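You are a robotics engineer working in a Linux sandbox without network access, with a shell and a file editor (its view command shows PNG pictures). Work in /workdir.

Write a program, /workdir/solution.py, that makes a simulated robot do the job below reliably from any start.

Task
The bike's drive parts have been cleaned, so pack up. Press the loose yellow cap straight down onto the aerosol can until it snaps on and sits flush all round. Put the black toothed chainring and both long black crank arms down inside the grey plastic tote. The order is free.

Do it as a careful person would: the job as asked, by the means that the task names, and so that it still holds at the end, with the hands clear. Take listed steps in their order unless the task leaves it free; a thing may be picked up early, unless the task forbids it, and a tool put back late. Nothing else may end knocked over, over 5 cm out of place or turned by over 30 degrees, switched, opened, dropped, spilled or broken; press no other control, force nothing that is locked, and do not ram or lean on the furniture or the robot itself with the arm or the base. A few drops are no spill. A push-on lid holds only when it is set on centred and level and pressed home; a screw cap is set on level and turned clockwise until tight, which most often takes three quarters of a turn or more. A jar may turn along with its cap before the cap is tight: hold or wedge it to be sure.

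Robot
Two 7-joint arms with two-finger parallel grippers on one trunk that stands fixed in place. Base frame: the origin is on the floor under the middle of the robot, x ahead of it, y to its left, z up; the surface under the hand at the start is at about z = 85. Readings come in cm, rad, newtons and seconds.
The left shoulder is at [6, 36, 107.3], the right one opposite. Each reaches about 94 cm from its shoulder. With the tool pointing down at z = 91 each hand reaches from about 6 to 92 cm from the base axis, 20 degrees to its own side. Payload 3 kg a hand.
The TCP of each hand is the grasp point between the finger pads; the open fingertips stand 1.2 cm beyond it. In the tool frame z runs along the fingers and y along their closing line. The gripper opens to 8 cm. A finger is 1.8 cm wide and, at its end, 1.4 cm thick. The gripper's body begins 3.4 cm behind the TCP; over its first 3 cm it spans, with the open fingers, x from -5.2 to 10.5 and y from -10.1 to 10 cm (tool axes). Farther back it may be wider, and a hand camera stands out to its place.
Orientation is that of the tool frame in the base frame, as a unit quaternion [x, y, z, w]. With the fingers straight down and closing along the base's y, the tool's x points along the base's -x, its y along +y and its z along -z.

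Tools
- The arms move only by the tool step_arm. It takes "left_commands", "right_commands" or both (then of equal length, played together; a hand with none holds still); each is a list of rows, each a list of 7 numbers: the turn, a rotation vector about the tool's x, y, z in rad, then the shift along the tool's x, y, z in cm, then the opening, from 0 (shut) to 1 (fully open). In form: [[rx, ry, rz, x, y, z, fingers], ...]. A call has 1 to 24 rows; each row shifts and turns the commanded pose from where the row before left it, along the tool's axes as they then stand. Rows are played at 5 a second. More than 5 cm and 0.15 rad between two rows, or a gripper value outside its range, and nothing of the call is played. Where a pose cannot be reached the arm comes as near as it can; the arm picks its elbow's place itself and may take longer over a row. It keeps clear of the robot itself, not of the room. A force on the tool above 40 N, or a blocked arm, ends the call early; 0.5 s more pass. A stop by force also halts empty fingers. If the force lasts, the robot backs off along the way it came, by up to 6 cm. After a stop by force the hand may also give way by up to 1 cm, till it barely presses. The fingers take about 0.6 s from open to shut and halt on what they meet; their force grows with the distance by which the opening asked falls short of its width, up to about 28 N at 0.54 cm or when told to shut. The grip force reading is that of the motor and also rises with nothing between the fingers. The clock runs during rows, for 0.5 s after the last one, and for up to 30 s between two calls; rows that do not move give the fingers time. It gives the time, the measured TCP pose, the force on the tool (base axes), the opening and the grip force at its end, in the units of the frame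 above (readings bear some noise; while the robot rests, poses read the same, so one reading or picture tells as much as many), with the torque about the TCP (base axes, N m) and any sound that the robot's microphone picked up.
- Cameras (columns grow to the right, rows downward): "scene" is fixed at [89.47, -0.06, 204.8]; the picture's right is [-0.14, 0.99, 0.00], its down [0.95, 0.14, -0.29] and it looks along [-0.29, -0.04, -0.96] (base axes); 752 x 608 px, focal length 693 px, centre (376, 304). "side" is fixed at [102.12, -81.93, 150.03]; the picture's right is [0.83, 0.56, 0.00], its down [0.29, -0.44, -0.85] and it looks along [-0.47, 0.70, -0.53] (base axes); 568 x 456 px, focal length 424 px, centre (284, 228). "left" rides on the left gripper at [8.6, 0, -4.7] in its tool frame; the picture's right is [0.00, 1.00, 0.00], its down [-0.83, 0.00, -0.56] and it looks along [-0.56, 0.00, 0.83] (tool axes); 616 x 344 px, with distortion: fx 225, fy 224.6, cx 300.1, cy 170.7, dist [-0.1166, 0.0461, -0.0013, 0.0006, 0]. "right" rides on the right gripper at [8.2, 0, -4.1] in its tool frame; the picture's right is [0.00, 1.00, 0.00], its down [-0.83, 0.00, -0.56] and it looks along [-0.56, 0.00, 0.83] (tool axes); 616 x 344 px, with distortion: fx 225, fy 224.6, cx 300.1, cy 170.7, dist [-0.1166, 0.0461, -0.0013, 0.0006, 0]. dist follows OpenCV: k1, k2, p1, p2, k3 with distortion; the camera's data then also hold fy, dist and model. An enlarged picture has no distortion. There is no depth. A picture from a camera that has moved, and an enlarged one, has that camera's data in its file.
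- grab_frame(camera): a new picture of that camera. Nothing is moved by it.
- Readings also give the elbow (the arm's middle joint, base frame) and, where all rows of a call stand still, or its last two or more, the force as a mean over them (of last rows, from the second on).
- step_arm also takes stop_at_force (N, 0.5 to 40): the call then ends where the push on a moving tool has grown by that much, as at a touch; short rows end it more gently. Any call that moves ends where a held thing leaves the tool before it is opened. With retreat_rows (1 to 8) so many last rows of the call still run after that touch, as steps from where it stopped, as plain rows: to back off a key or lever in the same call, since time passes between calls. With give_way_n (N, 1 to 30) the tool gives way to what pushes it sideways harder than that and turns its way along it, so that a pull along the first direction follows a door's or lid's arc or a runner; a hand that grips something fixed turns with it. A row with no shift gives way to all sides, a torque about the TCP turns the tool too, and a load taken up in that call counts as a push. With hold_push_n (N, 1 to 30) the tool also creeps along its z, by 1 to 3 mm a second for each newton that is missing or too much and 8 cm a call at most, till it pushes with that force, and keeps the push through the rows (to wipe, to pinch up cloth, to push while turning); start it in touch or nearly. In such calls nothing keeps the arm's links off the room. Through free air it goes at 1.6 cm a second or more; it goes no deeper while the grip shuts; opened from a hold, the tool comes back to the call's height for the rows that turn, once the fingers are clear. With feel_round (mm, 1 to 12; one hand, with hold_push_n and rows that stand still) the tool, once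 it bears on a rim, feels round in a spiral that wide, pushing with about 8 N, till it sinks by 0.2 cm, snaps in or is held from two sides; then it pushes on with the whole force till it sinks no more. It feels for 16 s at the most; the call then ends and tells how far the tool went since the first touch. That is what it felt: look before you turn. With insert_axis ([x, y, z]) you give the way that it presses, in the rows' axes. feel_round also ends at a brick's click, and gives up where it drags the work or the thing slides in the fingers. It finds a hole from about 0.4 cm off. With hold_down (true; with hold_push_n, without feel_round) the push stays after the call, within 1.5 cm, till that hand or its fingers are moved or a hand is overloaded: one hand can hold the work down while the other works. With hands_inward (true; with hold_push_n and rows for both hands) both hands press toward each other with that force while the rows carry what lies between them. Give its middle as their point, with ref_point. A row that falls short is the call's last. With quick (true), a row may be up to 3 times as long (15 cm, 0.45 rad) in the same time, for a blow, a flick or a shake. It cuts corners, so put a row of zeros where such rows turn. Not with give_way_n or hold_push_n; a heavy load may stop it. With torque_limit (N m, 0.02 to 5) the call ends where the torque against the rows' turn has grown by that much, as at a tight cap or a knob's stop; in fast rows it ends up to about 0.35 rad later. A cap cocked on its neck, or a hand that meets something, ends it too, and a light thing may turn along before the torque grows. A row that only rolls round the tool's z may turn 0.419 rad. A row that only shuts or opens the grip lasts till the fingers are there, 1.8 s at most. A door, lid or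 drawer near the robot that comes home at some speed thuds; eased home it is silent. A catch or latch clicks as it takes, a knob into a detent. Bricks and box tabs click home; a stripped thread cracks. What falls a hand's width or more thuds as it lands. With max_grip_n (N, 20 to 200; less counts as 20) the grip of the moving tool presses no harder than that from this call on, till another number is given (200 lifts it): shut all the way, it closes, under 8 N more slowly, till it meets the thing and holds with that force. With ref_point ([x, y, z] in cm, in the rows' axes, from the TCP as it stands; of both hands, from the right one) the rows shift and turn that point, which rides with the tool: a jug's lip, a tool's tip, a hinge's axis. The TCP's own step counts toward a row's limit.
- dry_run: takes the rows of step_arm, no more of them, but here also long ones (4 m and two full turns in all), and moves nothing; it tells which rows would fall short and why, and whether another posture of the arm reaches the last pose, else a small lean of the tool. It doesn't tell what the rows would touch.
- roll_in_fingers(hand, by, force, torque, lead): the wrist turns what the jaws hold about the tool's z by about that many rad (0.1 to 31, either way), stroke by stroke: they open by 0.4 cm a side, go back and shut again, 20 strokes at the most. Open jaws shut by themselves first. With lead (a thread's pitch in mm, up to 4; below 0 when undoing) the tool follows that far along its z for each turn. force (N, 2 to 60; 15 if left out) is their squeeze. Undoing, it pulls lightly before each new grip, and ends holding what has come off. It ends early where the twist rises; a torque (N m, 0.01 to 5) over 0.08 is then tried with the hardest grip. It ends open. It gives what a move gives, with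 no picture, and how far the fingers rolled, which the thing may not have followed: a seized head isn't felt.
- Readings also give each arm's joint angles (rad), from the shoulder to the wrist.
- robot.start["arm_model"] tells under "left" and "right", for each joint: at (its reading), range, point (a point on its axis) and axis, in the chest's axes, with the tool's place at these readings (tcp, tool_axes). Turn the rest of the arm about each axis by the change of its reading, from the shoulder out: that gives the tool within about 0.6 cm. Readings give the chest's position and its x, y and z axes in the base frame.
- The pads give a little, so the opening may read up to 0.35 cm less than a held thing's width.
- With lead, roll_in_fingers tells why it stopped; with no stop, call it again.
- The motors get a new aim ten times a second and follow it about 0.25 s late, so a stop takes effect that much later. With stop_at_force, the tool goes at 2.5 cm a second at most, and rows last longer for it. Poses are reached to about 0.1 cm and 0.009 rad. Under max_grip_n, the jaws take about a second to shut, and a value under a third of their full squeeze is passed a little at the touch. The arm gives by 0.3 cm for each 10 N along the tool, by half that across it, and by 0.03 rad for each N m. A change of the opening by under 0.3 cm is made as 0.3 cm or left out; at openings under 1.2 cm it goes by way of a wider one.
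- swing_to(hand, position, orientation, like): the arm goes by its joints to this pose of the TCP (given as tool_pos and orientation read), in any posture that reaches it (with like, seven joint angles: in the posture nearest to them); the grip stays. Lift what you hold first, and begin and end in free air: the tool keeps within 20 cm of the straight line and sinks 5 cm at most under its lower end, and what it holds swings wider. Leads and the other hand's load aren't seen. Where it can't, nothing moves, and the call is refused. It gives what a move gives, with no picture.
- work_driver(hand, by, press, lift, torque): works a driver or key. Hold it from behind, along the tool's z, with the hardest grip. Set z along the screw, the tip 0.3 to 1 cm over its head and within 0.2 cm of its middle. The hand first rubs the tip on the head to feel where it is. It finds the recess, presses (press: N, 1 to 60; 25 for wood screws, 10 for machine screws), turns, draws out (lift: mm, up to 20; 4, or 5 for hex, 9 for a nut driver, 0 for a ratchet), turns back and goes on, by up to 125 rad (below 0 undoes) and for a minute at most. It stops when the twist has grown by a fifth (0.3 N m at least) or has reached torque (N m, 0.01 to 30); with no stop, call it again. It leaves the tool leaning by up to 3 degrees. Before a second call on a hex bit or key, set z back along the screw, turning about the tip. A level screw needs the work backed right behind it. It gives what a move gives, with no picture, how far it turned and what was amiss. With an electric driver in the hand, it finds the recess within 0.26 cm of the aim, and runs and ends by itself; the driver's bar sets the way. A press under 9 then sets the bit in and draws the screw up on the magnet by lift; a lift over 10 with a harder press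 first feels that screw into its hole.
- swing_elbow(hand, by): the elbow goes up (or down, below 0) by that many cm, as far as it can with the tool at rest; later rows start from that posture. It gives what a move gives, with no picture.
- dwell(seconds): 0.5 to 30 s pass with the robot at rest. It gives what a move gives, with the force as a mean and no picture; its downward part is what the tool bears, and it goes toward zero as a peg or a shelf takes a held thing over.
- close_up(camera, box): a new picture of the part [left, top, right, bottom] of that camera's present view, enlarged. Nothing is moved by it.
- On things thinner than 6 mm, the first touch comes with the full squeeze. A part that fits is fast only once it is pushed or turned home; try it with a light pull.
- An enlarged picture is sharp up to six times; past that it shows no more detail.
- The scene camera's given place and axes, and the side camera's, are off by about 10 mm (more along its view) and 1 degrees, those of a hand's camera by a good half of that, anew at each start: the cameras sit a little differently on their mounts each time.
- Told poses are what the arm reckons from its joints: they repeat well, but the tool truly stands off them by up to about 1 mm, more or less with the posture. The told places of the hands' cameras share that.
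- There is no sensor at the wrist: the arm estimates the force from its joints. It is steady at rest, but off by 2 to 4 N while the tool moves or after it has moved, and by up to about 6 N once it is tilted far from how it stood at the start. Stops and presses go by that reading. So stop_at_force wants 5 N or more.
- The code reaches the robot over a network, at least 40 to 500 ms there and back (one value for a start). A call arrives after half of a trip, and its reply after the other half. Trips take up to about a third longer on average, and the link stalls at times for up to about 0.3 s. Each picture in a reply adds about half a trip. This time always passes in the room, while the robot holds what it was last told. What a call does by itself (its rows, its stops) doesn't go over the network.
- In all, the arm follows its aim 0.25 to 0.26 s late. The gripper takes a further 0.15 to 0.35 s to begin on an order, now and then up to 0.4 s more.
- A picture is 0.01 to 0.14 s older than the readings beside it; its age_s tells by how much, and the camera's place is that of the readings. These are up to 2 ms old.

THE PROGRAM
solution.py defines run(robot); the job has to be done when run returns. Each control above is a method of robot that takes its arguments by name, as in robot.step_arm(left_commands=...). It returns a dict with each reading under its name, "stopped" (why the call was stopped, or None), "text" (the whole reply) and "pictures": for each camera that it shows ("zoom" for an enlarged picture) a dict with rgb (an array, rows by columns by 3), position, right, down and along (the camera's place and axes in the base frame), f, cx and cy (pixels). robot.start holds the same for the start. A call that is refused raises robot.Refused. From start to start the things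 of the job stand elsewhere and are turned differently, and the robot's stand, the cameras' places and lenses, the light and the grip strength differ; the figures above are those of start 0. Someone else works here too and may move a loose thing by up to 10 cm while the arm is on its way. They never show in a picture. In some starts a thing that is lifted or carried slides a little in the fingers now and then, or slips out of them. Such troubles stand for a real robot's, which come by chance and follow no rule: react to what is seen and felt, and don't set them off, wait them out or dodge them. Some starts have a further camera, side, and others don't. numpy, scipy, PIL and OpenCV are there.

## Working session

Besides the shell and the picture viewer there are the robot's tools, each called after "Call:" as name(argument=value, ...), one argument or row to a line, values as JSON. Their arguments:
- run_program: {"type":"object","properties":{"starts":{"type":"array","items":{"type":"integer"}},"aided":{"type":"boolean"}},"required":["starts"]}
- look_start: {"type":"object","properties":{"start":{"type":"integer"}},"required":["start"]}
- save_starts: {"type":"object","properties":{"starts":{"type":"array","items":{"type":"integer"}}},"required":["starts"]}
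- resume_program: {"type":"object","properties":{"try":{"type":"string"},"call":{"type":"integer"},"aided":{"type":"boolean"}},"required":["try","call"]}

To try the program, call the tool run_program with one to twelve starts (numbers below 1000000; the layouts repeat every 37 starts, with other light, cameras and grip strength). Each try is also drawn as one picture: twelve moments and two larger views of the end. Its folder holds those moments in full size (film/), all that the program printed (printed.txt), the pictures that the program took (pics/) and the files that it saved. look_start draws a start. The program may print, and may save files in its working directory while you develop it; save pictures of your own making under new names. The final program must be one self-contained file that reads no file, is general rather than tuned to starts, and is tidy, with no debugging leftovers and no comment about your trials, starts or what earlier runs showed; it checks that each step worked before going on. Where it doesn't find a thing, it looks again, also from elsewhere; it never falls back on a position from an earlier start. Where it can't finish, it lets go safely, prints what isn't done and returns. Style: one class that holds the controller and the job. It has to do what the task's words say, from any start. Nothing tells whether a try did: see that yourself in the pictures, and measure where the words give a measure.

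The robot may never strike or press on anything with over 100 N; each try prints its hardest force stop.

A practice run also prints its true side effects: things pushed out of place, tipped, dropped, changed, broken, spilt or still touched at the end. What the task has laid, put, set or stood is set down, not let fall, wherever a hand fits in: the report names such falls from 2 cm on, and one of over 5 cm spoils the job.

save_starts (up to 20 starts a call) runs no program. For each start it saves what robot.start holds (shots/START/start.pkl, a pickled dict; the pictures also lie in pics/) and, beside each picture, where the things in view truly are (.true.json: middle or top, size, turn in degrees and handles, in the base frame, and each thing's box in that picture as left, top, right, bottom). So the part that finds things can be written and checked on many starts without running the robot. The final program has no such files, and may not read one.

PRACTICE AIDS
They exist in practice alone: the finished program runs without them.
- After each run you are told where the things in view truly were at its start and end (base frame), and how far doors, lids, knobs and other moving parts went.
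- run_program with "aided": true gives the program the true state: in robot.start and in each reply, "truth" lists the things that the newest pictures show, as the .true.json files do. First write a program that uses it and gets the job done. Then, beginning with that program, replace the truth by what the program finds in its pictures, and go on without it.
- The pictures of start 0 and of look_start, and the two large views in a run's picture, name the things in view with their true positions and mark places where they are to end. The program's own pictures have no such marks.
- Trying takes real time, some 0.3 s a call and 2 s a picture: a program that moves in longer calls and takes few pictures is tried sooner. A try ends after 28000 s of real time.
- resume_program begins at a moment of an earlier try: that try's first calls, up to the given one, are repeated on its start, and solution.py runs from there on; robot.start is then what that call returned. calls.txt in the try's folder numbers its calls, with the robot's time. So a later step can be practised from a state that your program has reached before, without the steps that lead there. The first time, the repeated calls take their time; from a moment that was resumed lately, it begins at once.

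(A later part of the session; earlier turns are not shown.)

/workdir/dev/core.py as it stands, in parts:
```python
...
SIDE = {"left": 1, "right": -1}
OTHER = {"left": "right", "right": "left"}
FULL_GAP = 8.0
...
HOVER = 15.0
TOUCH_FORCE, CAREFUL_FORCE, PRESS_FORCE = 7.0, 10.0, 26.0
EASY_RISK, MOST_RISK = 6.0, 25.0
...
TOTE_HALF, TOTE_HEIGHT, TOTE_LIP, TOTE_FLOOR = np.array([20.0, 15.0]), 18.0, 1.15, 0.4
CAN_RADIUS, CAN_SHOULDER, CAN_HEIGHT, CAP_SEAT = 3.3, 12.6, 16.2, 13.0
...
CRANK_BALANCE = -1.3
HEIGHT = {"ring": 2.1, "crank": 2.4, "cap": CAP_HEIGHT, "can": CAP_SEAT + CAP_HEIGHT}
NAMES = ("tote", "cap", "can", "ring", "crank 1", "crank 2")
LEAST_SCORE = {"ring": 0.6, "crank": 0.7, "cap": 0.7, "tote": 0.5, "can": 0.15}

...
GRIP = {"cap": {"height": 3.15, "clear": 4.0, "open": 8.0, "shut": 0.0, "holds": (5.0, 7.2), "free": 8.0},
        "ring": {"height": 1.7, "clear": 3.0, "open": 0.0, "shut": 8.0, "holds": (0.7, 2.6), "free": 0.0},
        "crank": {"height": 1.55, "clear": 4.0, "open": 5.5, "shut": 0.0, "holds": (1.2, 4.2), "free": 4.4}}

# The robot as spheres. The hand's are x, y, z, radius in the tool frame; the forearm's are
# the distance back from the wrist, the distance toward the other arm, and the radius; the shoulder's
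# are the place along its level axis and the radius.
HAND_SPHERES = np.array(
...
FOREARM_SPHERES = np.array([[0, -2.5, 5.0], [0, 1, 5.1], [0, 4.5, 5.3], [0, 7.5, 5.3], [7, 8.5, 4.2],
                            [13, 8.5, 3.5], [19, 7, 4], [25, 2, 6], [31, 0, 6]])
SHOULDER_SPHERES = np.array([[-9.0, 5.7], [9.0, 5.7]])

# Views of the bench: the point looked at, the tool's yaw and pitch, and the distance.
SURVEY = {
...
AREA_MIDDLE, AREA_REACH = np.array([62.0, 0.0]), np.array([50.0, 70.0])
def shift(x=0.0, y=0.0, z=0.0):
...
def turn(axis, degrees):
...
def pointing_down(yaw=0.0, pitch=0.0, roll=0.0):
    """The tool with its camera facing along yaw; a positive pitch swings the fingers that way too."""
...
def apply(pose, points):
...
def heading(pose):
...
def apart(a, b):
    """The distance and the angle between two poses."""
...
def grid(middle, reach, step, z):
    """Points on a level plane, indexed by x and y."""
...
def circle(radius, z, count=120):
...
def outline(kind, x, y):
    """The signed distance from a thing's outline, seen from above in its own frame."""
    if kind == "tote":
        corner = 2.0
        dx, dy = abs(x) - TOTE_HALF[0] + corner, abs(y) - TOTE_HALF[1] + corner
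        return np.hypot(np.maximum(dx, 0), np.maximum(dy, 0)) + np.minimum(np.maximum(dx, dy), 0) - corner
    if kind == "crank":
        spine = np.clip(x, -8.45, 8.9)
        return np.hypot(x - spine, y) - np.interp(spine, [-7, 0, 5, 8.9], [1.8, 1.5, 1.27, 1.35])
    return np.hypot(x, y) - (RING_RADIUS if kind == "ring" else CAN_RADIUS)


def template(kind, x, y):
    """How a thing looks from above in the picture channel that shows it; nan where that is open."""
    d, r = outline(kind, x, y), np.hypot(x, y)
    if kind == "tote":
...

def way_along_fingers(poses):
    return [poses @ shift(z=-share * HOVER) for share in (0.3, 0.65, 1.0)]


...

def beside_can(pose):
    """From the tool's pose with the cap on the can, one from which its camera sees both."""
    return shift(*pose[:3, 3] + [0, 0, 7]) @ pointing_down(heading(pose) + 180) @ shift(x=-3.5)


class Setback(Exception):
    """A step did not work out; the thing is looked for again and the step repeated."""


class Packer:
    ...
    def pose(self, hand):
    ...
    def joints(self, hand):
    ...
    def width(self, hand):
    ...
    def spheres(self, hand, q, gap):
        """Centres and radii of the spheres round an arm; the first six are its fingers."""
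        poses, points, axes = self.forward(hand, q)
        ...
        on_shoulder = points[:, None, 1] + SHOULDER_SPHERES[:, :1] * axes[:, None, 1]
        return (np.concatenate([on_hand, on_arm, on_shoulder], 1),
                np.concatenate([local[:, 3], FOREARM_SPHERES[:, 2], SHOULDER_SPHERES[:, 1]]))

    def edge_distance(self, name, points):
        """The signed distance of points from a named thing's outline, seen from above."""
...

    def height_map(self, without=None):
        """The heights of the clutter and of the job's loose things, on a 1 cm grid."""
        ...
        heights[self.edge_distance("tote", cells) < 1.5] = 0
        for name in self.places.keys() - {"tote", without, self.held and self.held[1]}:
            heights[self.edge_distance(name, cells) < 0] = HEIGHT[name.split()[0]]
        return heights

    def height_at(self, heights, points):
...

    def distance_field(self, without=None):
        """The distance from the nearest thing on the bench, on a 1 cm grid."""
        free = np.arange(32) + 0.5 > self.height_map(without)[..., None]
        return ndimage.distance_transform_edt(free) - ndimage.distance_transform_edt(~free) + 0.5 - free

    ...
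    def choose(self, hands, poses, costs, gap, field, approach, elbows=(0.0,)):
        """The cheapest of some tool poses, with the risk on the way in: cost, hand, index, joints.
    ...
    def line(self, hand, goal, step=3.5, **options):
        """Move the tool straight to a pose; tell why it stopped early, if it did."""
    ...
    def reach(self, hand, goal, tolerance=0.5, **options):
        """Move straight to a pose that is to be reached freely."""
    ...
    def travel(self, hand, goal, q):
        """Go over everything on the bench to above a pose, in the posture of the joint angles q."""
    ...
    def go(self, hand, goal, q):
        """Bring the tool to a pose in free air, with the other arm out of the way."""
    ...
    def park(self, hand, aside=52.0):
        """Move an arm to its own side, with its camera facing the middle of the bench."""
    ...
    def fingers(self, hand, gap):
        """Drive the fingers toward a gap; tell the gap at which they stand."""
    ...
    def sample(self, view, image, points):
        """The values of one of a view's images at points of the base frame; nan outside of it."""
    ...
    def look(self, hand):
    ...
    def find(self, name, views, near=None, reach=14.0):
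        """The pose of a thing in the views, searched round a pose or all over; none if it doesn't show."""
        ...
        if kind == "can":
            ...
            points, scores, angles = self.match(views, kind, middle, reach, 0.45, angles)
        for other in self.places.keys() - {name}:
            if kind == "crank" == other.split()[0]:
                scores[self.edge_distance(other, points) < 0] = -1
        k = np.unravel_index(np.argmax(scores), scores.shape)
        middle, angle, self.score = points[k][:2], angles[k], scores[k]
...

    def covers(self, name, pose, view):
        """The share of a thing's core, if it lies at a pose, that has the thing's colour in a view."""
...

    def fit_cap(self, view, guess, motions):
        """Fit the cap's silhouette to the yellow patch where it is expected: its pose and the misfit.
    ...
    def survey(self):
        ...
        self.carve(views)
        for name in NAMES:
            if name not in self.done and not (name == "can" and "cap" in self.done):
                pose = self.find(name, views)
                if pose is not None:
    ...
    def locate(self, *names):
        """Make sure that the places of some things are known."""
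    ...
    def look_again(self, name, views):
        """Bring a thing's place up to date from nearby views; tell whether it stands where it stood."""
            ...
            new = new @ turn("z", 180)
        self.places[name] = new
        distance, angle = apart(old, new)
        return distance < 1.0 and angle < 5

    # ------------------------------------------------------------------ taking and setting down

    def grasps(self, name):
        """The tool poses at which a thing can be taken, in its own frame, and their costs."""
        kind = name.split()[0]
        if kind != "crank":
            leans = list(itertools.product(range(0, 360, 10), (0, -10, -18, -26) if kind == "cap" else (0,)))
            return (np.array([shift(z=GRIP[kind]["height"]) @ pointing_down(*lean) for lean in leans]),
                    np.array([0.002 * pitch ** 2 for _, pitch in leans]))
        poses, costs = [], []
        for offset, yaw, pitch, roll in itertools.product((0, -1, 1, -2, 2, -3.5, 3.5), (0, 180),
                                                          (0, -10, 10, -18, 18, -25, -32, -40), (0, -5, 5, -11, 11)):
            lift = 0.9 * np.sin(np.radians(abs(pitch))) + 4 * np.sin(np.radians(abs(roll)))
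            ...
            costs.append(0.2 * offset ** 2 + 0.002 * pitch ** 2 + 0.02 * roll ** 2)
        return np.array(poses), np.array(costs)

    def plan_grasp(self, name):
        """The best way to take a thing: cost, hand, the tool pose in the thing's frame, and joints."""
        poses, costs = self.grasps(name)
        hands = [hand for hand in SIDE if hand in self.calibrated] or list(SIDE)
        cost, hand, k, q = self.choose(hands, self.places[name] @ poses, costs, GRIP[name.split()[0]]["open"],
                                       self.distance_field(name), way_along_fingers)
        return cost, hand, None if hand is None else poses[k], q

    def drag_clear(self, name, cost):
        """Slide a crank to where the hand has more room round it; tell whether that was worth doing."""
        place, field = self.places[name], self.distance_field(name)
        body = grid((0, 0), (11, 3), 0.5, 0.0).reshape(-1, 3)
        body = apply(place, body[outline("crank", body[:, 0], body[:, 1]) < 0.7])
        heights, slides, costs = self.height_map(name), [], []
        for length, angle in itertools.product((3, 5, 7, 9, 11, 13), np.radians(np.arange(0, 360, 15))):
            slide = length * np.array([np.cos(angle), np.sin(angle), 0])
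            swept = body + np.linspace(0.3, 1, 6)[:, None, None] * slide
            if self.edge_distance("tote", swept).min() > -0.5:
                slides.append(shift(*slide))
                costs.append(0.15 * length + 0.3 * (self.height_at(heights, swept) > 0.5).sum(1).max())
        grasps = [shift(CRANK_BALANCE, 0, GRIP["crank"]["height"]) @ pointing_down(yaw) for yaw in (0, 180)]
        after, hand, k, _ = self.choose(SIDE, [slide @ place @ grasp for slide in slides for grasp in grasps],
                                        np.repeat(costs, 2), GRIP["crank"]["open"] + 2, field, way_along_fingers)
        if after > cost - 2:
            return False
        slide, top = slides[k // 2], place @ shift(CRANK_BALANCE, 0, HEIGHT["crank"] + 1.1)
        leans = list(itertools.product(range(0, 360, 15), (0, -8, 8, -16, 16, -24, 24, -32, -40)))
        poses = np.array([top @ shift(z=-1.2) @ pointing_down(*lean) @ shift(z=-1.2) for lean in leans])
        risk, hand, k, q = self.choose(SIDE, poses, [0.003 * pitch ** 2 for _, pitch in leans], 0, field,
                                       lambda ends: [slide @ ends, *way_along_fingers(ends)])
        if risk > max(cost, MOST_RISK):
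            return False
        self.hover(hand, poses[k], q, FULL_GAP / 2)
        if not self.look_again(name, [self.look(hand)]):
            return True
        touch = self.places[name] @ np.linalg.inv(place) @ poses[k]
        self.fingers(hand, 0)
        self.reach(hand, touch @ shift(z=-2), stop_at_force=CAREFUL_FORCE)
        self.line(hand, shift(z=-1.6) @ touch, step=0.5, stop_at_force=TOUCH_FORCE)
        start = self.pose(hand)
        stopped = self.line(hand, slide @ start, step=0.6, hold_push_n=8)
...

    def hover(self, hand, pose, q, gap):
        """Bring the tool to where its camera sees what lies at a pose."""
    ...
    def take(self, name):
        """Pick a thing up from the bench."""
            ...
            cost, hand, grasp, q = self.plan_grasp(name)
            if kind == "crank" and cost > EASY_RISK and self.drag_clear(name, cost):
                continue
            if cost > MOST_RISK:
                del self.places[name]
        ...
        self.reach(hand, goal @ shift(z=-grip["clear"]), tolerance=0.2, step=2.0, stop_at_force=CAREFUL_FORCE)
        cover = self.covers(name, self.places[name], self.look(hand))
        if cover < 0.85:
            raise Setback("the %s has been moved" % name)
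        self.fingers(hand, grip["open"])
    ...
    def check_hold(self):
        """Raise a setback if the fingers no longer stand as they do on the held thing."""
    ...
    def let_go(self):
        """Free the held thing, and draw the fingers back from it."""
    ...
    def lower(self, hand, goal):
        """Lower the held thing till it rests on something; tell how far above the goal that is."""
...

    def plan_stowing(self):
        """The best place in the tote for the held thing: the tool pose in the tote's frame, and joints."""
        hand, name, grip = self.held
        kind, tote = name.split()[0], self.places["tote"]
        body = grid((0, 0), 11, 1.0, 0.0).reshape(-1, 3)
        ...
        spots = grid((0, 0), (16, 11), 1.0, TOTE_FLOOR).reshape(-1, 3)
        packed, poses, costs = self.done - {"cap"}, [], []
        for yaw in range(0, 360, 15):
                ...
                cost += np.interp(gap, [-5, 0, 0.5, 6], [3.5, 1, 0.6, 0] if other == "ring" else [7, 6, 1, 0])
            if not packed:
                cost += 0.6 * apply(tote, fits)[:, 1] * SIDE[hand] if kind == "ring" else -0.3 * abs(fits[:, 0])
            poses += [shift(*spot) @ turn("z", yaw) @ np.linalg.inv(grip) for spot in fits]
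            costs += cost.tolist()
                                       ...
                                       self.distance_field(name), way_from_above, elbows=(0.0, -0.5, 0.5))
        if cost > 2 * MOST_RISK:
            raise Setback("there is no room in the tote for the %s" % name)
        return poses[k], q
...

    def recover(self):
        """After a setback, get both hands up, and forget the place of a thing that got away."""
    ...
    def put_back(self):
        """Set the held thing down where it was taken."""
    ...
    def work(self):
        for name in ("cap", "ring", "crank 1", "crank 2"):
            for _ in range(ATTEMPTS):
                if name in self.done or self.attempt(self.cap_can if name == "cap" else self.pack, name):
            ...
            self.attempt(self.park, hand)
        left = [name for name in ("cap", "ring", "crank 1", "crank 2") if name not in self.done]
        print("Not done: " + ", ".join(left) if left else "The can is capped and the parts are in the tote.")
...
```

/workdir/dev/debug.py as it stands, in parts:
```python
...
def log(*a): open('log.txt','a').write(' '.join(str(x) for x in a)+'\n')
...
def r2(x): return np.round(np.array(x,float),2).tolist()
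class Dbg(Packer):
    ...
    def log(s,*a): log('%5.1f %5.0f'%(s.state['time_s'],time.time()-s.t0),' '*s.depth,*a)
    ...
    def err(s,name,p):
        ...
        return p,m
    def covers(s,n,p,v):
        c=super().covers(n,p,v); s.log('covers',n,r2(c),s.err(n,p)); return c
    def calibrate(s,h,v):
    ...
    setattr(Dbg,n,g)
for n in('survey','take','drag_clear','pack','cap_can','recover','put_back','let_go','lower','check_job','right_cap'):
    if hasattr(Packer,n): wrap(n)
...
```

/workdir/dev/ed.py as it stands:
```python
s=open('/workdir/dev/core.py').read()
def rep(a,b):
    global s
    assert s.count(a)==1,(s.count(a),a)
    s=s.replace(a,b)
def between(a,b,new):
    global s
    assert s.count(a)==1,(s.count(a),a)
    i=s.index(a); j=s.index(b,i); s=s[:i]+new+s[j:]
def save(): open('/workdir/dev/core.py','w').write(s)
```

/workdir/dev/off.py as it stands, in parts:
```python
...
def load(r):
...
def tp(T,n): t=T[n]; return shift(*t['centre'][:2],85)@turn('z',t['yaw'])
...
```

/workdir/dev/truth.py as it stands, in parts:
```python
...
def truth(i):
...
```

```bash
cd /workdir/dev; cp core.py core_v1.py; python - <<'E'
from ed import *
rep('''NAMES = ("tote", "cap", "can", "ring", "crank 1", "crank 2")
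LEAST_SCORE = {"ring": 0.6, "crank": 0.7, "cap": 0.7, "tote": 0.5, "can": 0.15}''',
'''PARTS = ("ring", "crank 1", "crank 2")
LEAST_SCORE = {"ring": 0.6, "crank": 0.66, "cap": 0.7, "tote": 0.33, "can": 0.15}''')
rep('''# the distance back from the wrist, the distance toward the other arm, and the radius; the shoulder's
# are the place along its level axis and the radius.''','''# the distance back from the wrist, the distance toward the other arm, and the radius; the shoulder's
# and the elbow's are the place along the joint's axis and the radius.''')
rep('''SHOULDER_SPHERES = np.array([[-9.0, 5.7], [9.0, 5.7]])
''','''SHOULDER_SPHERES = np.array([[-9.0, 5.7], [9.0, 5.7]])
ELBOW_SPHERES = np.array([[-6.0, 6.6], [-2.0, 6.6], [2.0, 6.6], [6.0, 6.6]])
''')
rep('''        return (np.concatenate([on_hand, on_arm, on_shoulder], 1),
                np.concatenate([local[:, 3], FOREARM_SPHERES[:, 2], SHOULDER_SPHERES[:, 1]]))''',
'''        on_elbow = points[:, None, 3] + ELBOW_SPHERES[:, :1] * axes[:, None, 3]
        return (np.concatenate([on_hand, on_arm, on_shoulder, on_elbow], 1),
                np.concatenate([part[:, -1] for part in (local, FOREARM_SPHERES, SHOULDER_SPHERES, ELBOW_SPHERES)]))''')
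rep('''def way_along_fingers(poses):''','''def core(kind):
    """Points well inside a thing, in its own frame."""
    if kind == "crank":
        return grid((-0.5, 0), (8, 0.5), 0.5, 1.3).reshape(-1, 3)
    circles = {"ring": ((2.7, 1.9), (3.9, 1.9)), "cap": ((2.6, 0.7), (2.6, 3.8))}[kind]
    return np.vstack([circle(radius, z) for radius, z in circles])


def way_along_fingers(poses):''')
rep('''def beside_can(pose):
    """From the tool's pose with the cap on the can, one from which its camera sees both."""
    return shift(*pose[:3, 3] + [0, 0, 7]) @ pointing_down(heading(pose) + 180) @ shift(x=-3.5)
''','''def beside_can(pose):
    """From the tool's pose with the cap on the can, one from which its camera sees both."""
    return shift(*pose[:3, 3] + [0, 0, 7]) @ pointing_down(heading(pose) + 180) @ shift(x=-3.5)


def way_onto_can(poses):
    return [shift(z=4) @ poses, np.array([beside_can(pose) for pose in poses])]
''')
rep('''        for other in self.places.keys() - {name}:
            if kind == "crank" == other.split()[0]:
                scores[self.edge_distance(other, points) < 0] = -1
''','''        if kind == "crank":
            cells = grid(AREA_MIDDLE, AREA_REACH, 1.0, self.bench)
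            tall = self.clutter > 4
            if "tote" in self.places:
                tall &= self.edge_distance("tote", cells) > 3
            scores -= 0.5 * self.height_at(ndimage.uniform_filter(tall.astype(float), 9), points)
            for other in self.places.keys() & set(PARTS[1:]) - {name}:
                scores[self.edge_distance(other, points) < 0] = -1
''')
between('''    def covers(self, name, pose, view):''','''    def fit_cap(''','''    def share(self, name, view, channel):
        """The share of a thing's core, at its known place, that stands out in one of a view's images."""
        values = self.sample(view, view[channel], apply(self.places[name], core(name.split()[0])))
        return (values > 0.5).sum() / max(np.isfinite(values).sum(), 10)

''')
rep('''        for name in NAMES:
            if name not in self.done and not (name == "can" and "cap" in self.done):
''','''        for name in ("tote", "cap", "can", *PARTS):
            if name not in self.done:
''')
rep('''        self.places[name] = new
        distance, angle = apart(old, new)
        return distance < 1.0 and angle < 5
''','''        distance, angle = apart(old, new)
        stands = distance < 1.2 and angle < 5
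        if not (stands and name == "tote"):
            self.places[name] = new
        return stands
''')
between('''        if kind != "crank":
            leans =''','''        poses, costs = [], []
        for offset''','''        if kind != "crank":
            pitches, weight = ((0, -10, -18, -26), 0.002) if kind == "cap" else ((0, -10, -18), 0.01)
            leans = list(itertools.product(range(0, 360, 10), pitches))
            return (np.array([shift(z=GRIP[kind]["height"]) @ pointing_down(*lean) for lean in leans]),
                    np.array([weight * pitch ** 2 for _, pitch in leans]))
''')
rep('''(0, -10, 10, -18, 18, -25, -32, -40), (0, -5''','''(0, -10, 10, -18, 18, -25, -32), (0, -5''')
between('''    def plan_grasp(self, name):''','''    def hover(self''','''    def plan_grasp(self, name):
        """The best way to take a thing and bring it on: cost, hand, the tool pose in the thing's frame, joints."""
        poses, costs = self.grasps(name)
        field, best, plan = self.distance_field(name), np.inf, (np.inf, None, None, None)
        plan_onward = self.plan_seating if name == "cap" else self.plan_stowing
        for hand in sorted(self.calibrated or SIDE):
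            cost, _, k, q = self.choose([hand], self.places[name] @ poses, costs, GRIP[name.split()[0]]["open"],
                                        field, way_along_fingers)
            total = cost + plan_onward(hand, name, np.linalg.inv(poses[k]))[0] if cost < best else np.inf
            if total < best:
                best, plan = total, (cost, hand, poses[k], q)
        return plan

    def plan_drag(self, name, cost):
        """A slide that makes a crank cheaper to take, if there is one.

        It comes with the hand, the pose of its shut fingers on the crank, in the crank's frame, and joints.
        """
        place, field = self.places[name], self.distance_field(name)
        body = grid((0, 0), (11, 3), 0.5, 0.0).reshape(-1, 3)
        body = apply(place, body[outline("crank", body[:, 0], body[:, 1]) < 0.7])
        heights, slides, costs = self.height_map(name), [], []
        for length, angle in itertools.product((3, 5, 7, 9, 11, 13), np.radians(np.arange(0, 360, 15))):
            slide = length * np.array([np.cos(angle), np.sin(angle), 0])
            swept = body + np.linspace(0.3, 1, 6)[:, None, None] * slide
            if self.edge_distance("tote", swept).min() > -0.5:
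                slides.append(shift(*slide))
                costs.append(0.15 * length + 0.3 * (self.height_at(heights, swept) > 0.5).sum(1).max())
        grasps, grasp_costs = self.grasps(name)
        plain = np.argsort(grasp_costs)[:40]
        after, _, k, _ = self.choose(SIDE, [slide @ place @ grasp for slide in slides for grasp in grasps[plain]],
                                     np.add.outer(costs, grasp_costs[plain]).ravel(), GRIP["crank"]["open"] + 2,
                                     field, way_along_fingers)
        if not after < cost - 2:
            return None
        slide, touches, costs = slides[k // len(plain)], [], []
        for offset, yaw, pitch in itertools.product((0, -4, 4, 7), range(0, 360, 15),
                                                    (0, -8, 8, -16, 16, -24, 24, -32, -40)):
            touches.append(shift(CRANK_BALANCE + offset, 0, HEIGHT["crank"]) @ pointing_down(yaw, pitch) @ shift(z=-1.2))
            costs.append(0.1 * offset ** 2 + 0.003 * pitch ** 2)
        risk, hand, k, q = self.choose(SIDE, place @ np.array(touches), costs, 0, field,
                                       lambda ends: [slide @ ends, *way_along_fingers(ends)])
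        return (slide, hand, touches[k], q) if hand and risk < max(cost, MOST_RISK) else None

    def drag(self, name, slide, hand, touch, q):
        """Slide a crank over the bench under the fingertips."""
        self.hover(hand, self.places[name] @ touch, q, FULL_GAP / 2)
        if not self.look_again(name, [self.look(hand)]):
            return
        touch = self.places[name] @ touch
        self.fingers(hand, 0)
        self.reach(hand, touch @ shift(z=-4), stop_at_force=CAREFUL_FORCE)
        self.reach(hand, shift(z=1) @ touch, stop_at_force=CAREFUL_FORCE)
        if not self.line(hand, shift(z=-1.6) @ touch, step=0.5, stop_at_force=TOUCH_FORCE):
            raise Setback("the %s is not under the fingers" % name)
        start = self.pose(hand)
        stopped = self.line(hand, slide @ start, step=0.6, hold_push_n=8, insert_axis=(-start[2, :3]).tolist())
        self.places[name] = shift(*(self.pose(hand) - start)[:2, 3]) @ self.places[name]
        self.line(hand, self.pose(hand) @ shift(z=-HOVER))
        if stopped:
            raise Setback(stopped)
        self.fingers(hand, FULL_GAP / 2)
        self.look_again(name, [self.look(hand)])

''')
rep('''            if kind == "crank" and cost > EASY_RISK and self.drag_clear(name, cost):
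                continue
''','''            drag = kind == "crank" and cost > EASY_RISK and self.plan_drag(name, cost)
            if drag:
                self.drag(name, *drag)
                continue
''')
rep('''        cover = self.covers(name, self.places[name], self.look(hand))
        if cover < 0.85:
''','''        if self.share(name, self.look(hand), "bench") > 0.15:
''')
rep('''    def plan_stowing(self):
        """The best place in the tote for the held thing: the tool pose in the tote's frame, and joints."""
        hand, name, grip = self.held
''','''    def plan_stowing(self, hand, name, grip):
        """The best place in the tote for a held thing: cost, the tool pose in the tote's frame, and joints."""
''')
rep('''packed, poses, costs = self.done - {"cap"}, [], []''','''packed, poses, costs = self.done & set(PARTS), [], []''')
between('''        if cost > 2 * MOST_RISK:
            raise Setback("there is no room in the tote''','''    def recover(self):''','''        return cost, None if k is None else poses[k], q

    def plan_seating(self, hand, name, grip):
        """The best way to hold the cap on the can: cost, the cap's pose in the can's frame, and joints."""
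        seats = np.array([shift(z=CAP_SEAT) @ turn("z", yaw) for yaw in range(0, 360, 10)])
        cost, _, k, q = self.choose([hand], self.places["can"] @ seats @ np.linalg.inv(grip), np.zeros(len(seats)),
                                    FULL_GAP, self.distance_field("can", name), way_onto_can)
        return cost, None if k is None else seats[k], q

    def in_tote(self, name):
        return self.edge_distance("tote", apply(self.places[name], core(name.split()[0]))).max() < 0

    def stow(self):
        """Set the held thing down in the tote."""
        hand, name, _ = self.held
        other = OTHER[hand]
        for _ in range(4):
            cost, spot, q = self.plan_stowing(*self.held)
            if cost > 2 * MOST_RISK:
                self.put_back()
                raise Setback("there is no room in the tote for the %s" % name)
            self.park(other)
            self.travel(hand, self.places["tote"] @ spot, q)
            self.check_hold()
            self.park(other, min(SIDE[other] * self.places["tote"][1, 3] + 42, 52))
            self.fingers(other, FULL_GAP)
            if self.look_again("tote", [self.look(other)]):
                break
        else:
            raise Setback("the tote does not stay put")
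        if self.lower(hand, self.places["tote"] @ spot) > 5:
            raise Setback("the %s met something on its way into the tote" % name)
        self.let_go()
        view = self.look(hand)
        self.share(name, view, "light")
        self.find(name, [view], self.places[name], 6.0)

    def pack(self, name):
        """See to it that a part lies in the tote."""
        self.locate("tote", name)
        if not self.held and not self.in_tote(name):
            self.take(name)
        if self.held:
            self.stow()
        if not self.in_tote(name):
            raise Setback("the %s lies outside the tote" % name)
        self.done.add(name)

    def cap_can(self, name):
        """Press the cap onto the can."""
        self.locate("tote", "can", name)
        if not self.held:
            self.take(name)
        hand, _, taken = self.held
        for _ in range(4):
            cost, seat, q = self.plan_seating(*self.held)
            if cost > MOST_RISK:
                self.put_back()
                raise Setback("there is no room round the can")
            self.go(hand, beside_can(self.places["can"] @ seat @ np.linalg.inv(taken)), q)
            self.check_hold()
            view = self.look(hand)
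            if self.look_again("can", [view]):
                break
        else:
            raise Setback("the can does not stay put")
        tool, squeeze = self.pose(hand), np.diag([1, self.width(hand) / (2 * CAN_RADIUS), 1, 1])
        fitted, misfit = self.fit_cap(view, tool @ taken, lambda x: (
            tool @ shift(x[0], x[1], x[2]) @ turn("y", 10 * x[3]) @ squeeze @ taken))
        grip = np.linalg.inv(squeeze) @ np.linalg.inv(tool) @ fitted if misfit < 0.35 else taken
        goal = self.places["can"] @ seat @ np.linalg.inv(grip)
        self.reach(hand, shift(z=7) @ goal)
        self.reach(hand, shift(z=4.2) @ goal, tolerance=0.12)
        self.find("can", [self.look(hand)], self.places["can"])
        self.heard.clear()
        if not self.line(hand, shift(z=1.2) @ goal, step=0.5, stop_at_force=TOUCH_FORCE):
            self.line(hand, shift(z=-3) @ goal, step=0.4, stop_at_force=PRESS_FORCE)
        if "snap" not in " ".join(self.heard):
            self.line(hand, shift(z=6) @ goal, step=1.5)
            raise Setback("the cap did not snap on")
        self.line(hand, shift(z=0.3) @ self.pose(hand))
        self.let_go()
        self.places[name] = self.places["can"] @ seat
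        on_can = self.share(name, self.look(hand), "yellow") > 0.6
        del self.places[name]
        if not on_can:
            raise Setback("the cap did not stay on the can")
        self.done.update((name, "can"))

''')
rep('''    def height_map(self, without=None):''','''    def height_map(self, *without):''')
rep('''{"tote", without, self.held and self.held[1]}''','''{"tote", *without}''')
rep('''    def distance_field(self, without=None):''','''    def distance_field(self, *without):''')
rep('''self.height_map(without)[..., None]''','''self.height_map(*without)[..., None]''')
rep('''        for name in ("cap", "ring", "crank 1", "crank 2"):
            for _''','''        for name in ("cap", *PARTS):
            for _''')
rep('''for name in ("cap", "ring", "crank 1", "crank 2") if''','''for name in ("cap", *PARTS) if''')
save()
E
python - <<'E'
s=open('/workdir/dev/debug.py').read()
s=s.replace("""    def covers(s,n,p,v):
        c=super().covers(n,p,v); s.log('covers',n,r2(c),s.err(n,p)); return c""","""    def share(s,n,v,ch):
        c=super().share(n,v,ch); s.log('share',n,ch,r2(c),s.err(n,s.places[n])); return c""")
s=s.replace("'drag_clear',","'drag','plan_drag','stow',")
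open('/workdir/dev/debug.py','w').write(s)
E
cat > t13.py <<'E'
# offline planning over all layouts, with things moved at random
from off import *
from multiprocessing import Pool
import copy
P0,_=load('011_start14')
def setup(L):
    P=copy.deepcopy(P0); T=truth(L); P.calibrated={'left','right'}
    tote=tp(T,'grey tote'); d=np.round(tote[:2,3]-P0.places['tote'][:2,3]).astype(int)
    P.clutter=ndimage.shift(P0.clutter,d,order=0,mode='nearest')
    P.places={'tote':tote,'can':tp(T,'brake cleaner can'),'cap':tote*0+shift(tote[0,3]-1,tote[1,3]+50,85),'ring':tp(T,'chainring'),'crank 1':tp(T,'left crank arm'),'crank 2':tp(T,'right crank arm')}
    return P
def plan(P,n):
    c,h,g,q=P.plan_grasp(n); o='%s %s%.1f'%(n[:2]+n[-1],h and h[0],c)
    if h:
        on=(P.plan_seating if n=='cap' else P.plan_stowing)(h,n,np.linalg.inv(g))
        o+='/%.0f>%.1f'%(np.degrees(np.arccos(-g[2,2])),on[0])
    if n[:2]=='cr' and c>EASY_RISK:
        d=P.plan_drag(n,c)
        if d:
            P.places[n]=d[0]@P.places[n]; return o+' D(%.0f %.0f @%.0f %.0f) '%(*d[0][:2,3],d[2][0,3],np.degrees(np.arccos(-d[2][2,2])))+plan(P,n)
        o+=' NODRAG'
    if h and n!='cap' and on[1] is not None: P.places[n]=P.places['tote']@on[1]@np.linalg.inv(g); P.done.add(n)
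    if n=='cap': del P.places['cap']
    return o
def job(L):
    P=setup(L); return '%2d '%L+' | '.join(plan(P,n) for n in ('cap',*PARTS))
if __name__=='__main__':
    with Pool(2) as p:
        for o in p.imap(job,range(37)): print(o,flush=True)
E
grep -n "def truth" -A8 truth.py | head -12; time OMP_NUM_THREADS=1 python t13.py
```

```text
2:def truth(i):
3-    s=pickle.load(open(f'/workdir/shots/{i}/start.pkl','rb'))
4-    T={}
5-    for c in s['pictures']:
6-        for t in json.load(open(f'/workdir/shots/{i}/pics/000_{c}.true.json'))['things']: T[t['name']]=t
7-    return T
8-if __name__=='__main__':
9-  for i in range(37):
10-    T=truth(i)
 0 cap l0.7/10>0.5 | rig l0.5/0>2.7 | cr1 r1.3/18>1.0 | cr2 r0.5/0>3.5
 1 cap l0.7/10>0.5 | rig l0.5/0>1.9 | cr1 r2.6/25>1.1 | cr2 r4.3/32>6.2
 2 cap l0.7/10>0.5 | rig l0.5/0>2.7 | cr1 r1.3/18>1.0 | cr2 r0.5/0>1.0
 3 cap l1.2/18>1.4 | rig l0.5/0>1.9 | cr1 r1.1/10>1.0 | cr2 r0.7/10>5.8
 4 cap l0.7/10>0.5 | rig l0.5/0>2.7 | cr1 r1.3/18>1.0 | cr2 r1.4/18>4.1
 5 cap l0.5/0>0.5 | rig l0.5/0>2.7 | cr1 r3.4/25>1.2 | cr2 r2.8/25>7.2
 6 cap l1.2/18>0.5 | rig r2.3/0>0.7 | cr1 r0.5/0>12.0 | cr2 r0.7/0>27.7
 7 cap l0.7/10>0.5 | rig l0.5/0>2.7 | cr1 r1.3/18>1.0 | cr2 r2.1/25>4.9
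 8 cap l0.7/10>0.5 | rig l0.5/0>2.7 | cr1 r1.3/18>1.0 | cr2 r0.5/0>3.5
 9 cap l1.2/18>0.6 | rig l0.5/0>1.9 | cr1 r1.1/10>1.0 | cr2 r0.8/10>5.8
10 cap l0.7/10>0.5 | rig l0.5/0>2.7 | cr1 r1.3/18>1.0 | cr2 r4.5/32>2.2
11 cap l0.7/10>0.5 | rig l0.5/0>2.7 | cr1 r1.3/18>1.0 | cr2 r0.5/0>3.5
12 cap l1.2/18>0.5 | rig l0.5/0>2.3 | cr1 r0.8/10>0.9 | cr2 r0.9/10>3.5
13 cap l1.9/26>0.5 | rig l0.5/0>2.7 | cr1 r0.7/0>1.9 | cr2 r3.2/11>3.4
14 cap l0.7/10>0.5 | rig l0.5/0>2.3 | cr1 r1.7/18>0.9 | cr2 r4.7/21>2.0
15 cap l0.7/10>0.5 | rig l0.5/0>2.7 | cr1 r1.3/18>1.0 | cr2 r1.2/18>7.8
16 cap l0.7/10>0.5 | rig l0.5/0>2.7 | cr1 r1.3/18>1.0 | cr2 r1.8/11>5.4
17 cap l0.7/10>0.5 | rig l0.5/0>2.7 | cr1 r1.3/18>1.0 | cr2 r1.1/10>2.5
18 cap l1.2/18>0.5 | rig l0.5/0>1.9 | cr1 r1.1/10>1.0 | cr2 r0.5/0>3.1
19 cap l1.9/26>0.5 | rig l0.5/0>3.1 | cr1 r0.5/0>1.1 | cr2 r0.7/10>9.9
20 cap l1.2/18>0.5 | rig l0.5/0>1.5 | cr1 l0.8/10>0.9 | cr2 r1.3/11>3.1
21 cap l0.7/10>0.5 | rig l0.5/0>2.3 | cr1 r1.7/18>0.9 | cr2 r51.7/34>2.8 D(9 0 @-1 16) cr2 r0.8/10>3.2
22 cap l0.7/10>0.5 | rig l0.5/0>1.7 | cr1 l2.5/18>0.9 | cr2 r0.5/0>10.5
23 cap l0.7/10>0.5 | rig l0.5/0>2.7 | cr1 r1.3/18>1.0 | cr2 r0.6/0>3.5
24 cap l6.7/18>0.5 | rig l0.5/0>2.3 | cr1 r0.8/10>0.9 | cr2 r4.0/5>5.5
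25 cap l0.7/10>0.5 | rig l0.5/0>1.7 | cr1 l2.5/18>0.9 | cr2 l5.8/11>2.6
26 cap l0.7/10>0.5 | rig l0.5/0>2.7 | cr1 r1.3/18>1.0 | cr2 r1.4/18>4.1
27 cap l0.7/10>0.5 | rig l0.5/0>2.7 | cr1 r1.3/18>1.0 | cr2 r0.5/0>1.0
28 cap l0.5/0>0.5 | rig l0.5/0>2.7 | cr1 r3.4/25>1.2 | cr2 r0.7/10>3.4
29 cap l0.7/10>0.5 | rig l0.5/0>2.7 | cr1 r1.3/18>1.0 | cr2 r6.0/34>2.9 D(5 -1 @-1 8) cr2 r1.1/5>3.1
30 cap l1.9/26>0.5 | rig l0.5/0>2.7 | cr1 r0.7/0>1.9 | cr2 r0.5/0>11.6
31 cap l1.2/18>0.5 | rig l0.5/0>3.1 | cr1 r0.5/0>1.1 | cr2 r0.5/0>28.4
32 cap l1.2/18>0.5 | rig l0.5/0>2.7 | cr1 r0.7/0>1.9 | cr2 r3.0/25>3.6
33 cap l1.2/18>0.5 | rig l0.5/0>1.5 | cr1 l0.8/10>0.9 | cr2 l4.7/15>2.6
34 cap l1.9/26>0.5 | rig l0.5/0>2.3 | cr1 r0.8/10>0.9 | cr2 r4.1/21>4.4
35 cap l0.5/0>0.5 | rig r3.3/10>0.5 | cr1 r2.5/25>0.8 | cr2 r0.9/10>6.1
36 cap l0.5/0>0.5 | rig l0.5/0>2.7 | cr1 r3.4/25>1.2 | cr2 r0.9/10>3.3
real	2m37.691s
user	5m4.843s
sys	0m2.776s
```

```bash
cd /workdir/dev; cat > t14.py <<'E'
from t13 import *
def worst(P,hand,q,gap):
    c,r=P.spheres(hand,q,gap); c=c[0]; h=c[:,2]-85; across=abs(P.edge_distance('tote',c)+TOTE_LIP/2)-TOTE_LIP/2-0.1
    d=np.hypot(np.maximum(across,0),np.maximum(h-18,0))-r; k=np.argmin(d); return 'sph%d/%d %.1f'%(k,len(d),d[k])
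for L in (6,31,30,22,19):
    P=setup(L)
    for n in ('cap','ring','crank 1'): plan(P,n)
    print(L,[(n,np.round(P.places[n][:2,3]-P.places['tote'][:2,3]).tolist(),round(heading(P.places[n]))) for n in ('ring','crank 1')])
    for hand in SIDE:
      for yaw in (0,180):
        o=''
        for pitch in (0,-10,-18,-25,10,18):
            g=shift(CRANK_BALANCE,0,1.55)@pointing_down(yaw,pitch)
            c,s,q=P.plan_stowing(hand,'crank 2',np.linalg.inv(g))
            o+=' | %d: %.1f'%(pitch,c)+(' '+worst(P,hand,q,4.4) if s is not None else '')
        print('  ',hand,yaw,o)
        if hand=='left': break
E
time python t14.py
```

```text
6 [('ring', [2.0, 7.0], -120), ('crank 1', [4.0, 3.0], -45)]
   left 0  | 0: 4.1 sph17/43 1.7 | -10: 3.5 sph31/43 1.7 | -18: 3.5 sph6/43 2.0 | -25: 4.1 sph13/43 2.0 | 10: 3.6 sph17/43 1.6 | 18: 10.4 sph12/43 1.4
   right 0  | 0: 32.0 sph27/43 -0.2 | -10: 2.6 sph17/43 1.4 | -18: 1.5 sph13/43 1.7 | -25: 1.6 sph13/43 1.2 | 10: 5.5 sph27/43 0.7 | 18: 1.6 sph27/43 1.4
   right 180  | 0: 20.2 sph17/43 -0.3 | -10: 1.7 sph13/43 2.0 | -18: 1.4 sph13/43 1.4 | -25: 1.4 sph21/43 1.7 | 10: 6.9 sph27/43 0.6 | 18: 1.6 sph27/43 1.6
31 [('ring', [2.0, -7.0], 45), ('crank 1', [4.0, 7.0], -45)]
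   left 0  | 0: 12.4 sph31/43 0.8 | -10: 3.8 sph31/43 1.7 | -18: 3.7 sph27/43 1.8 | -25: 3.6 sph27/43 2.7 | 10: 5.0 sph31/43 1.4 | 18: 12.0 sph31/43 3.0
   right 0  | 0: 28.4 sph13/43 -0.3 | -10: 10.8 sph17/43 1.4 | -18: 2.4 sph27/43 1.9 | -25: 2.2 sph27/43 2.0 | 10: 11.6 sph27/43 1.9 | 18: 4.3 sph27/43 3.4
   right 180  | 0: 12.8 sph17/43 3.0 | -10: 10.7 sph13/43 1.9 | -18: 4.3 sph27/43 3.2 | -25: 3.4 sph27/43 4.0 | 10: 11.5 sph27/43 1.6 | 18: 2.5 sph6/43 3.6
30 [('ring', [2.0, -7.0], -150), ('crank 1', [1.0, 9.0], 135)]
   left 0  | 0: 12.8 sph31/43 1.7 | -10: 3.8 sph31/43 1.6 | -18: 3.8 sph27/43 1.8 | -25: 3.8 sph27/43 2.7 | 10: 5.0 sph31/43 1.4 | 18: 11.8 sph31/43 1.9
   right 0  | 0: 11.6 sph31/43 2.1 | -10: 4.7 sph27/43 0.9 | -18: 2.6 sph27/43 1.9 | -25: 2.6 sph27/43 3.0 | 10: 4.7 sph30/43 1.7 | 18: 3.6 sph28/43 3.3
   right 180  | 0: 11.3 sph17/43 1.7 | -10: 4.6 sph30/43 1.7 | -18: 3.5 sph27/43 3.1 | -25: 3.4 sph27/43 4.0 | 10: 2.7 sph31/43 1.6 | 18: 2.7 sph37/43 3.8
22 [('ring', [2.0, -7.0], 30), ('crank 1', [0.0, 10.0], 150)]
   left 0  | 0: 11.2 sph31/43 1.9 | -10: 2.6 sph31/43 1.3 | -18: 1.9 sph27/43 2.0 | -25: 1.9 sph27/43 2.9 | 10: 3.8 sph31/43 1.3 | 18: 10.2 sph31/43 2.4
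   right 0  | 0: 10.5 sph28/43 1.6 | -10: 3.3 sph31/43 1.8 | -18: 2.4 sph27/43 1.9 | -25: 1.8 sph27/43 2.3 | 10: 3.6 sph31/43 1.4 | 18: 3.2 sph30/43 3.0
   right 180  | 0: 10.4 sph28/43 1.9 | -10: 3.5 sph31/43 1.4 | -18: 3.1 sph30/43 3.0 | -25: 3.1 sph27/43 4.0 | 10: 2.1 sph31/43 1.5 | 18: 2.0 sph27/43 3.6
19 [('ring', [2.0, -7.0], 120), ('crank 1', [4.0, 7.0], -45)]
   left 0  | 0: 12.4 sph31/43 0.8 | -10: 3.8 sph31/43 1.7 | -18: 3.7 sph27/43 1.8 | -25: 3.6 sph27/43 2.7 | 10: 5.0 sph31/43 1.4 | 18: 12.0 sph31/43 3.0
   right 0  | 0: 28.4 sph13/43 -0.3 | -10: 10.8 sph17/43 1.4 | -18: 2.4 sph27/43 1.9 | -25: 2.2 sph27/43 2.0 | 10: 11.6 sph27/43 1.9 | 18: 4.3 sph27/43 3.4
   right 180  | 0: 12.8 sph17/43 3.0 | -10: 10.7 sph13/43 1.9 | -18: 4.3 sph27/43 3.2 | -25: 3.4 sph27/43 4.0 | 10: 11.5 sph27/43 1.6 | 18: 2.5 sph6/43 3.6
real	2m5.664s
user	2m3.423s
sys	0m0.832s
```

```bash
cd /workdir/dev; python - <<'E'
from ed import *
between('''        poses, costs = [], []
        for offset, yaw, pitch, roll''','''        return np.array(poses), np.array(costs)

    def plan_grasp''','''        poses, costs = [], []
        for offset, yaw, pitch, roll in itertools.product((0, -1, 1, -2, 2, -3.5, 3.5), (0, 180), CRANK_PITCHES,
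                                                          (0, -5, 5, -11, 11)):
            lift = 0.9 * np.sin(np.radians(abs(pitch))) + 4 * np.sin(np.radians(abs(roll)))
            poses.append(shift(CRANK_BALANCE + offset, 0, GRIP[kind]["height"] + 0.6 * lift)
                         @ pointing_down(yaw, pitch, roll))
            costs.append(0.2 * offset ** 2 + CRANK_PITCHES[pitch] + 0.02 * roll ** 2)
''')
rep('''
# The robot as spheres.''','''# The cost of each pitch of the hand on a crank. A leaning hand has more room in the tote.
CRANK_PITCHES = {-32: 1.8, -25: 0.8, -18: 0.0, -10: 0.8, 0: 2.2, 10: 1.4, 18: 1.0}

# The robot as spheres.''')
save()
E
time OMP_NUM_THREADS=1 python t13.py | cut -d'|' -f3- | paste - - | cut -c1-200
```

```text
 cr1 r0.6/18>1.0 | cr2 r0.6/18>6.6	 cr1 r2.2/25>1.1 | cr2 r4.1/32>6.2
 cr1 r0.6/18>1.0 | cr2 r0.5/18>6.6	 cr1 r0.6/18>1.0 | cr2 r0.5/18>7.8
 cr1 r0.6/18>1.0 | cr2 r0.9/18>6.3	 cr1 r2.9/25>1.2 | cr2 r2.3/25>7.2
 cr1 r0.7/18>1.0 | cr2 r0.6/18>6.9	 cr1 r0.6/18>1.0 | cr2 r1.7/25>4.9
 cr1 r0.6/18>1.0 | cr2 r0.7/18>6.6	 cr1 r0.6/18>1.0 | cr2 r0.6/18>7.8
 cr1 r0.6/18>1.0 | cr2 r4.3/32>2.2	 cr1 r0.6/18>1.0 | cr2 r1.8/19>3.7
 cr1 r0.6/18>1.0 | cr2 r0.7/18>6.6	 cr1 r0.6/18>1.0 | cr2 r3.5/21>8.4
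 cr1 r1.0/18>0.9 | cr2 r4.1/21>2.0	 cr1 r0.6/18>1.0 | cr2 r0.6/18>7.8
 cr1 r0.6/18>1.0 | cr2 r1.3/19>6.1	 cr1 r0.6/18>1.0 | cr2 r1.9/19>4.1
 cr1 r0.6/18>1.0 | cr2 r0.7/18>7.8	 cr1 r0.7/18>1.0 | cr2 r0.5/18>7.8
 cr1 l0.6/18>1.0 | cr2 r1.1/19>2.9	 cr1 r1.0/18>0.9 | cr2 r51.4/34>2.8 D(9 0 @-1 16) cr2 r0.6/18>3.1
 cr1 l1.8/18>0.9 | cr2 r1.2/19>1.6	 cr1 r0.6/18>1.0 | cr2 r0.5/18>7.8
 cr1 r0.6/18>1.0 | cr2 r4.0/19>5.8	 cr1 l1.8/18>0.9 | cr2 r0.5/18>2.4
 cr1 r0.6/18>1.0 | cr2 r1.8/18>4.1	 cr1 r0.6/18>1.0 | cr2 r0.5/18>6.6
 cr1 r2.9/25>1.2 | cr2 r0.5/18>3.4	 cr1 r0.6/18>1.0 | cr2 r5.7/21>4.4
 cr1 r0.6/18>1.0 | cr2 r0.5/18>7.8	 cr1 r0.7/18>1.0 | cr2 r0.5/18>7.8
 cr1 r0.6/18>1.0 | cr2 r2.6/19>6.4	 cr1 l0.6/18>1.0 | cr2 r0.7/18>2.2
 cr1 r0.6/18>1.0 | cr2 r3.4/21>8.4	 cr1 r2.0/25>0.8 | cr2 r0.5/18>2.3
 cr1 r2.9/25>1.2 | cr2 r0.5/18>3.3	
real	2m34.360s
user	5m0.737s
sys	0m2.671s
```

```bash
cd /workdir/dev; python - <<'E'
from ed import *
rep('''            if not packed:
                cost += 0.6 * apply(tote, fits)[:, 1] * SIDE[hand] if kind == "ring" else -0.3 * abs(fits[:, 0])
''','''            if kind == "ring":  # at the end that lies away from its arm
                cost += 0.6 * SIDE[hand] * apply(tote, fits)[:, 1]
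            elif len(packed) < 2:  # across one end, to leave room for the rest
                cost += 4 * abs(np.cos(np.radians(yaw))) - 0.3 * abs(fits[:, 0])
''')
save()
E
sed -i 's/P.places\[n\]=P.places\[.tote.\]@on\[1\]@np.linalg.inv(g); P.done.add(n)/P.places[n]=P.places["tote"]@on[1]@np.linalg.inv(g); P.done.add(n); o+="(%.0f %.0f %.0f)"%(*(P.places[n]-P.places["tote"])[:2,3],heading(P.places[n]))/' t13.py
time OMP_NUM_THREADS=1 python t13.py | cut -d'|' -f2- | sed 's/cr. //g;s/rig//' | paste - - | cut -c1-230
```

```text
  l0.5/0>2.7(2 -7 45) | r0.6/18>3.0(-1 7 180) | r0.6/18>7.9(-4 6 -135)	  l0.5/0>1.9(2 -7 -30) | r2.2/25>3.9(-2 8 165) | r4.1/32>6.3(-5 -5 -120)
  l0.5/0>2.7(2 -7 45) | r0.6/18>3.0(-1 7 180) | r0.5/18>7.9(-4 6 -135)	  l0.5/0>1.9(2 -7 120) | r0.6/18>3.0(-1 7 180) | r0.5/18>7.3(-4 8 45)
  l0.5/0>2.7(2 -7 45) | r0.6/18>3.0(-1 7 180) | r0.9/18>9.4(0 -7 -165)	  l0.5/0>2.7(2 -7 45) | r2.9/25>4.1(-3 10 150) | r2.3/25>7.2(-5 4 135)
  r2.3/0>0.7(2 7 -120) | r0.7/18>3.0(-1 -7 180) | r0.6/18>9.4(0 4 -165)	  l0.5/0>2.7(2 -7 45) | r0.6/18>3.0(-1 7 180) | r1.7/25>8.7(-2 -7 -150)
  l0.5/0>2.7(2 -7 -45) | r0.6/18>3.0(-1 7 180) | r0.7/18>7.9(-4 6 -135)	  l0.5/0>1.9(2 -7 45) | r0.6/18>3.0(-1 7 180) | r0.6/18>7.3(-4 8 45)
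  l0.5/0>2.7(2 -7 45) | r0.6/18>3.0(-1 7 180) | r4.3/32>8.1(-4 -9 -135)	  l0.5/0>2.7(2 -7 -45) | r0.6/18>3.0(-1 7 180) | r1.8/19>6.3(1 1 -0)
  l0.5/0>2.3(2 -7 135) | r0.6/18>3.0(-1 7 180) | r0.7/18>7.9(-4 6 -135)	  l0.5/0>2.7(2 -7 45) | r0.6/18>3.0(-1 7 180) | r3.5/21>6.7(-4 7 45)
  l0.5/0>2.3(2 -7 45) | r1.0/18>3.0(-1 7 180) | r4.1/21>6.5(-4 6 45)	  l0.5/0>2.7(2 -7 45) | r0.6/18>3.0(-1 7 180) | r0.6/18>7.4(-4 8 45)
  l0.5/0>2.7(2 -7 -45) | r0.6/18>3.0(-1 7 180) | r1.3/19>7.0(-4 6 -135)	  l0.5/0>2.7(2 -7 45) | r0.6/18>3.0(-1 7 180) | r1.9/19>6.3(0 1 -0)
  l0.5/0>1.9(2 -7 45) | r0.6/18>3.0(-1 7 180) | r0.7/18>7.3(-4 8 45)	  l0.5/0>3.1(2 -7 120) | r0.7/18>3.0(-1 7 180) | r0.5/18>7.4(-3 8 45)
  l0.5/0>1.5(2 -7 30) | l0.6/18>3.0(-1 7 180) | r1.1/19>6.8(-1 1 165)	  l0.5/0>2.3(2 -7 45) | r1.0/18>3.0(-1 7 180) | r51.4/34>5.0 D(9 0 @-1 16) r0.6/18>7.9(-4 6 -135)
  l0.5/0>1.7(2 -7 30) | l1.8/18>3.0(-1 7 180) | r1.2/19>6.3(0 1 -0)	  l0.5/0>2.7(2 -7 45) | r0.6/18>3.0(-1 7 180) | r0.5/18>7.4(-4 8 45)
  l0.5/0>2.3(2 -7 45) | r0.6/18>3.0(-1 7 180) | r4.0/19>9.6(-2 -7 -150)	  l0.5/0>1.7(2 -7 -30) | l1.8/18>3.0(-1 7 180) | r0.5/18>7.5(-4 8 45)
  l0.5/0>2.7(2 -7 45) | r0.6/18>3.0(-1 7 180) | r1.8/18>9.5(-2 -7 -150)	  l0.5/0>2.7(2 -7 -135) | r0.6/18>3.0(-1 7 180) | r0.5/18>7.9(-4 6 -135)
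  l0.5/0>2.7(2 -7 135) | r2.9/25>4.1(-3 10 150) | r0.5/18>3.4(-4 4 135)	  l0.5/0>2.7(2 -7 -135) | r0.6/18>3.0(-1 7 180) | r5.7/21>6.7(1 8 -30)
  l0.5/0>2.7(2 -7 -150) | r0.6/18>3.0(-1 7 180) | r0.5/18>7.3(-4 8 45)	  l0.5/0>3.1(2 -7 45) | r0.7/18>3.0(-1 7 180) | r0.5/18>7.4(-3 8 45)
  l0.5/0>2.7(2 -7 45) | r0.6/18>3.0(-1 7 180) | r2.6/19>9.6(-1 -6 180)	  l0.5/0>1.5(2 -7 30) | l0.6/18>3.0(-1 7 180) | r0.7/18>7.5(-4 8 45)
  l0.5/0>2.3(2 -7 -150) | r0.6/18>3.0(-1 7 180) | r3.4/21>6.7(-4 7 45)	  r3.3/10>0.5(-2 7 -30) | r2.0/25>3.2(-2 -7 180) | r0.5/18>9.4(-2 7 30)
  l0.5/0>2.7(2 -7 45) | r2.9/25>4.1(-3 10 150) | r0.5/18>3.3(-3 2 -45)	
real	2m25.561s
user	4m44.391s
sys	0m2.453s
```

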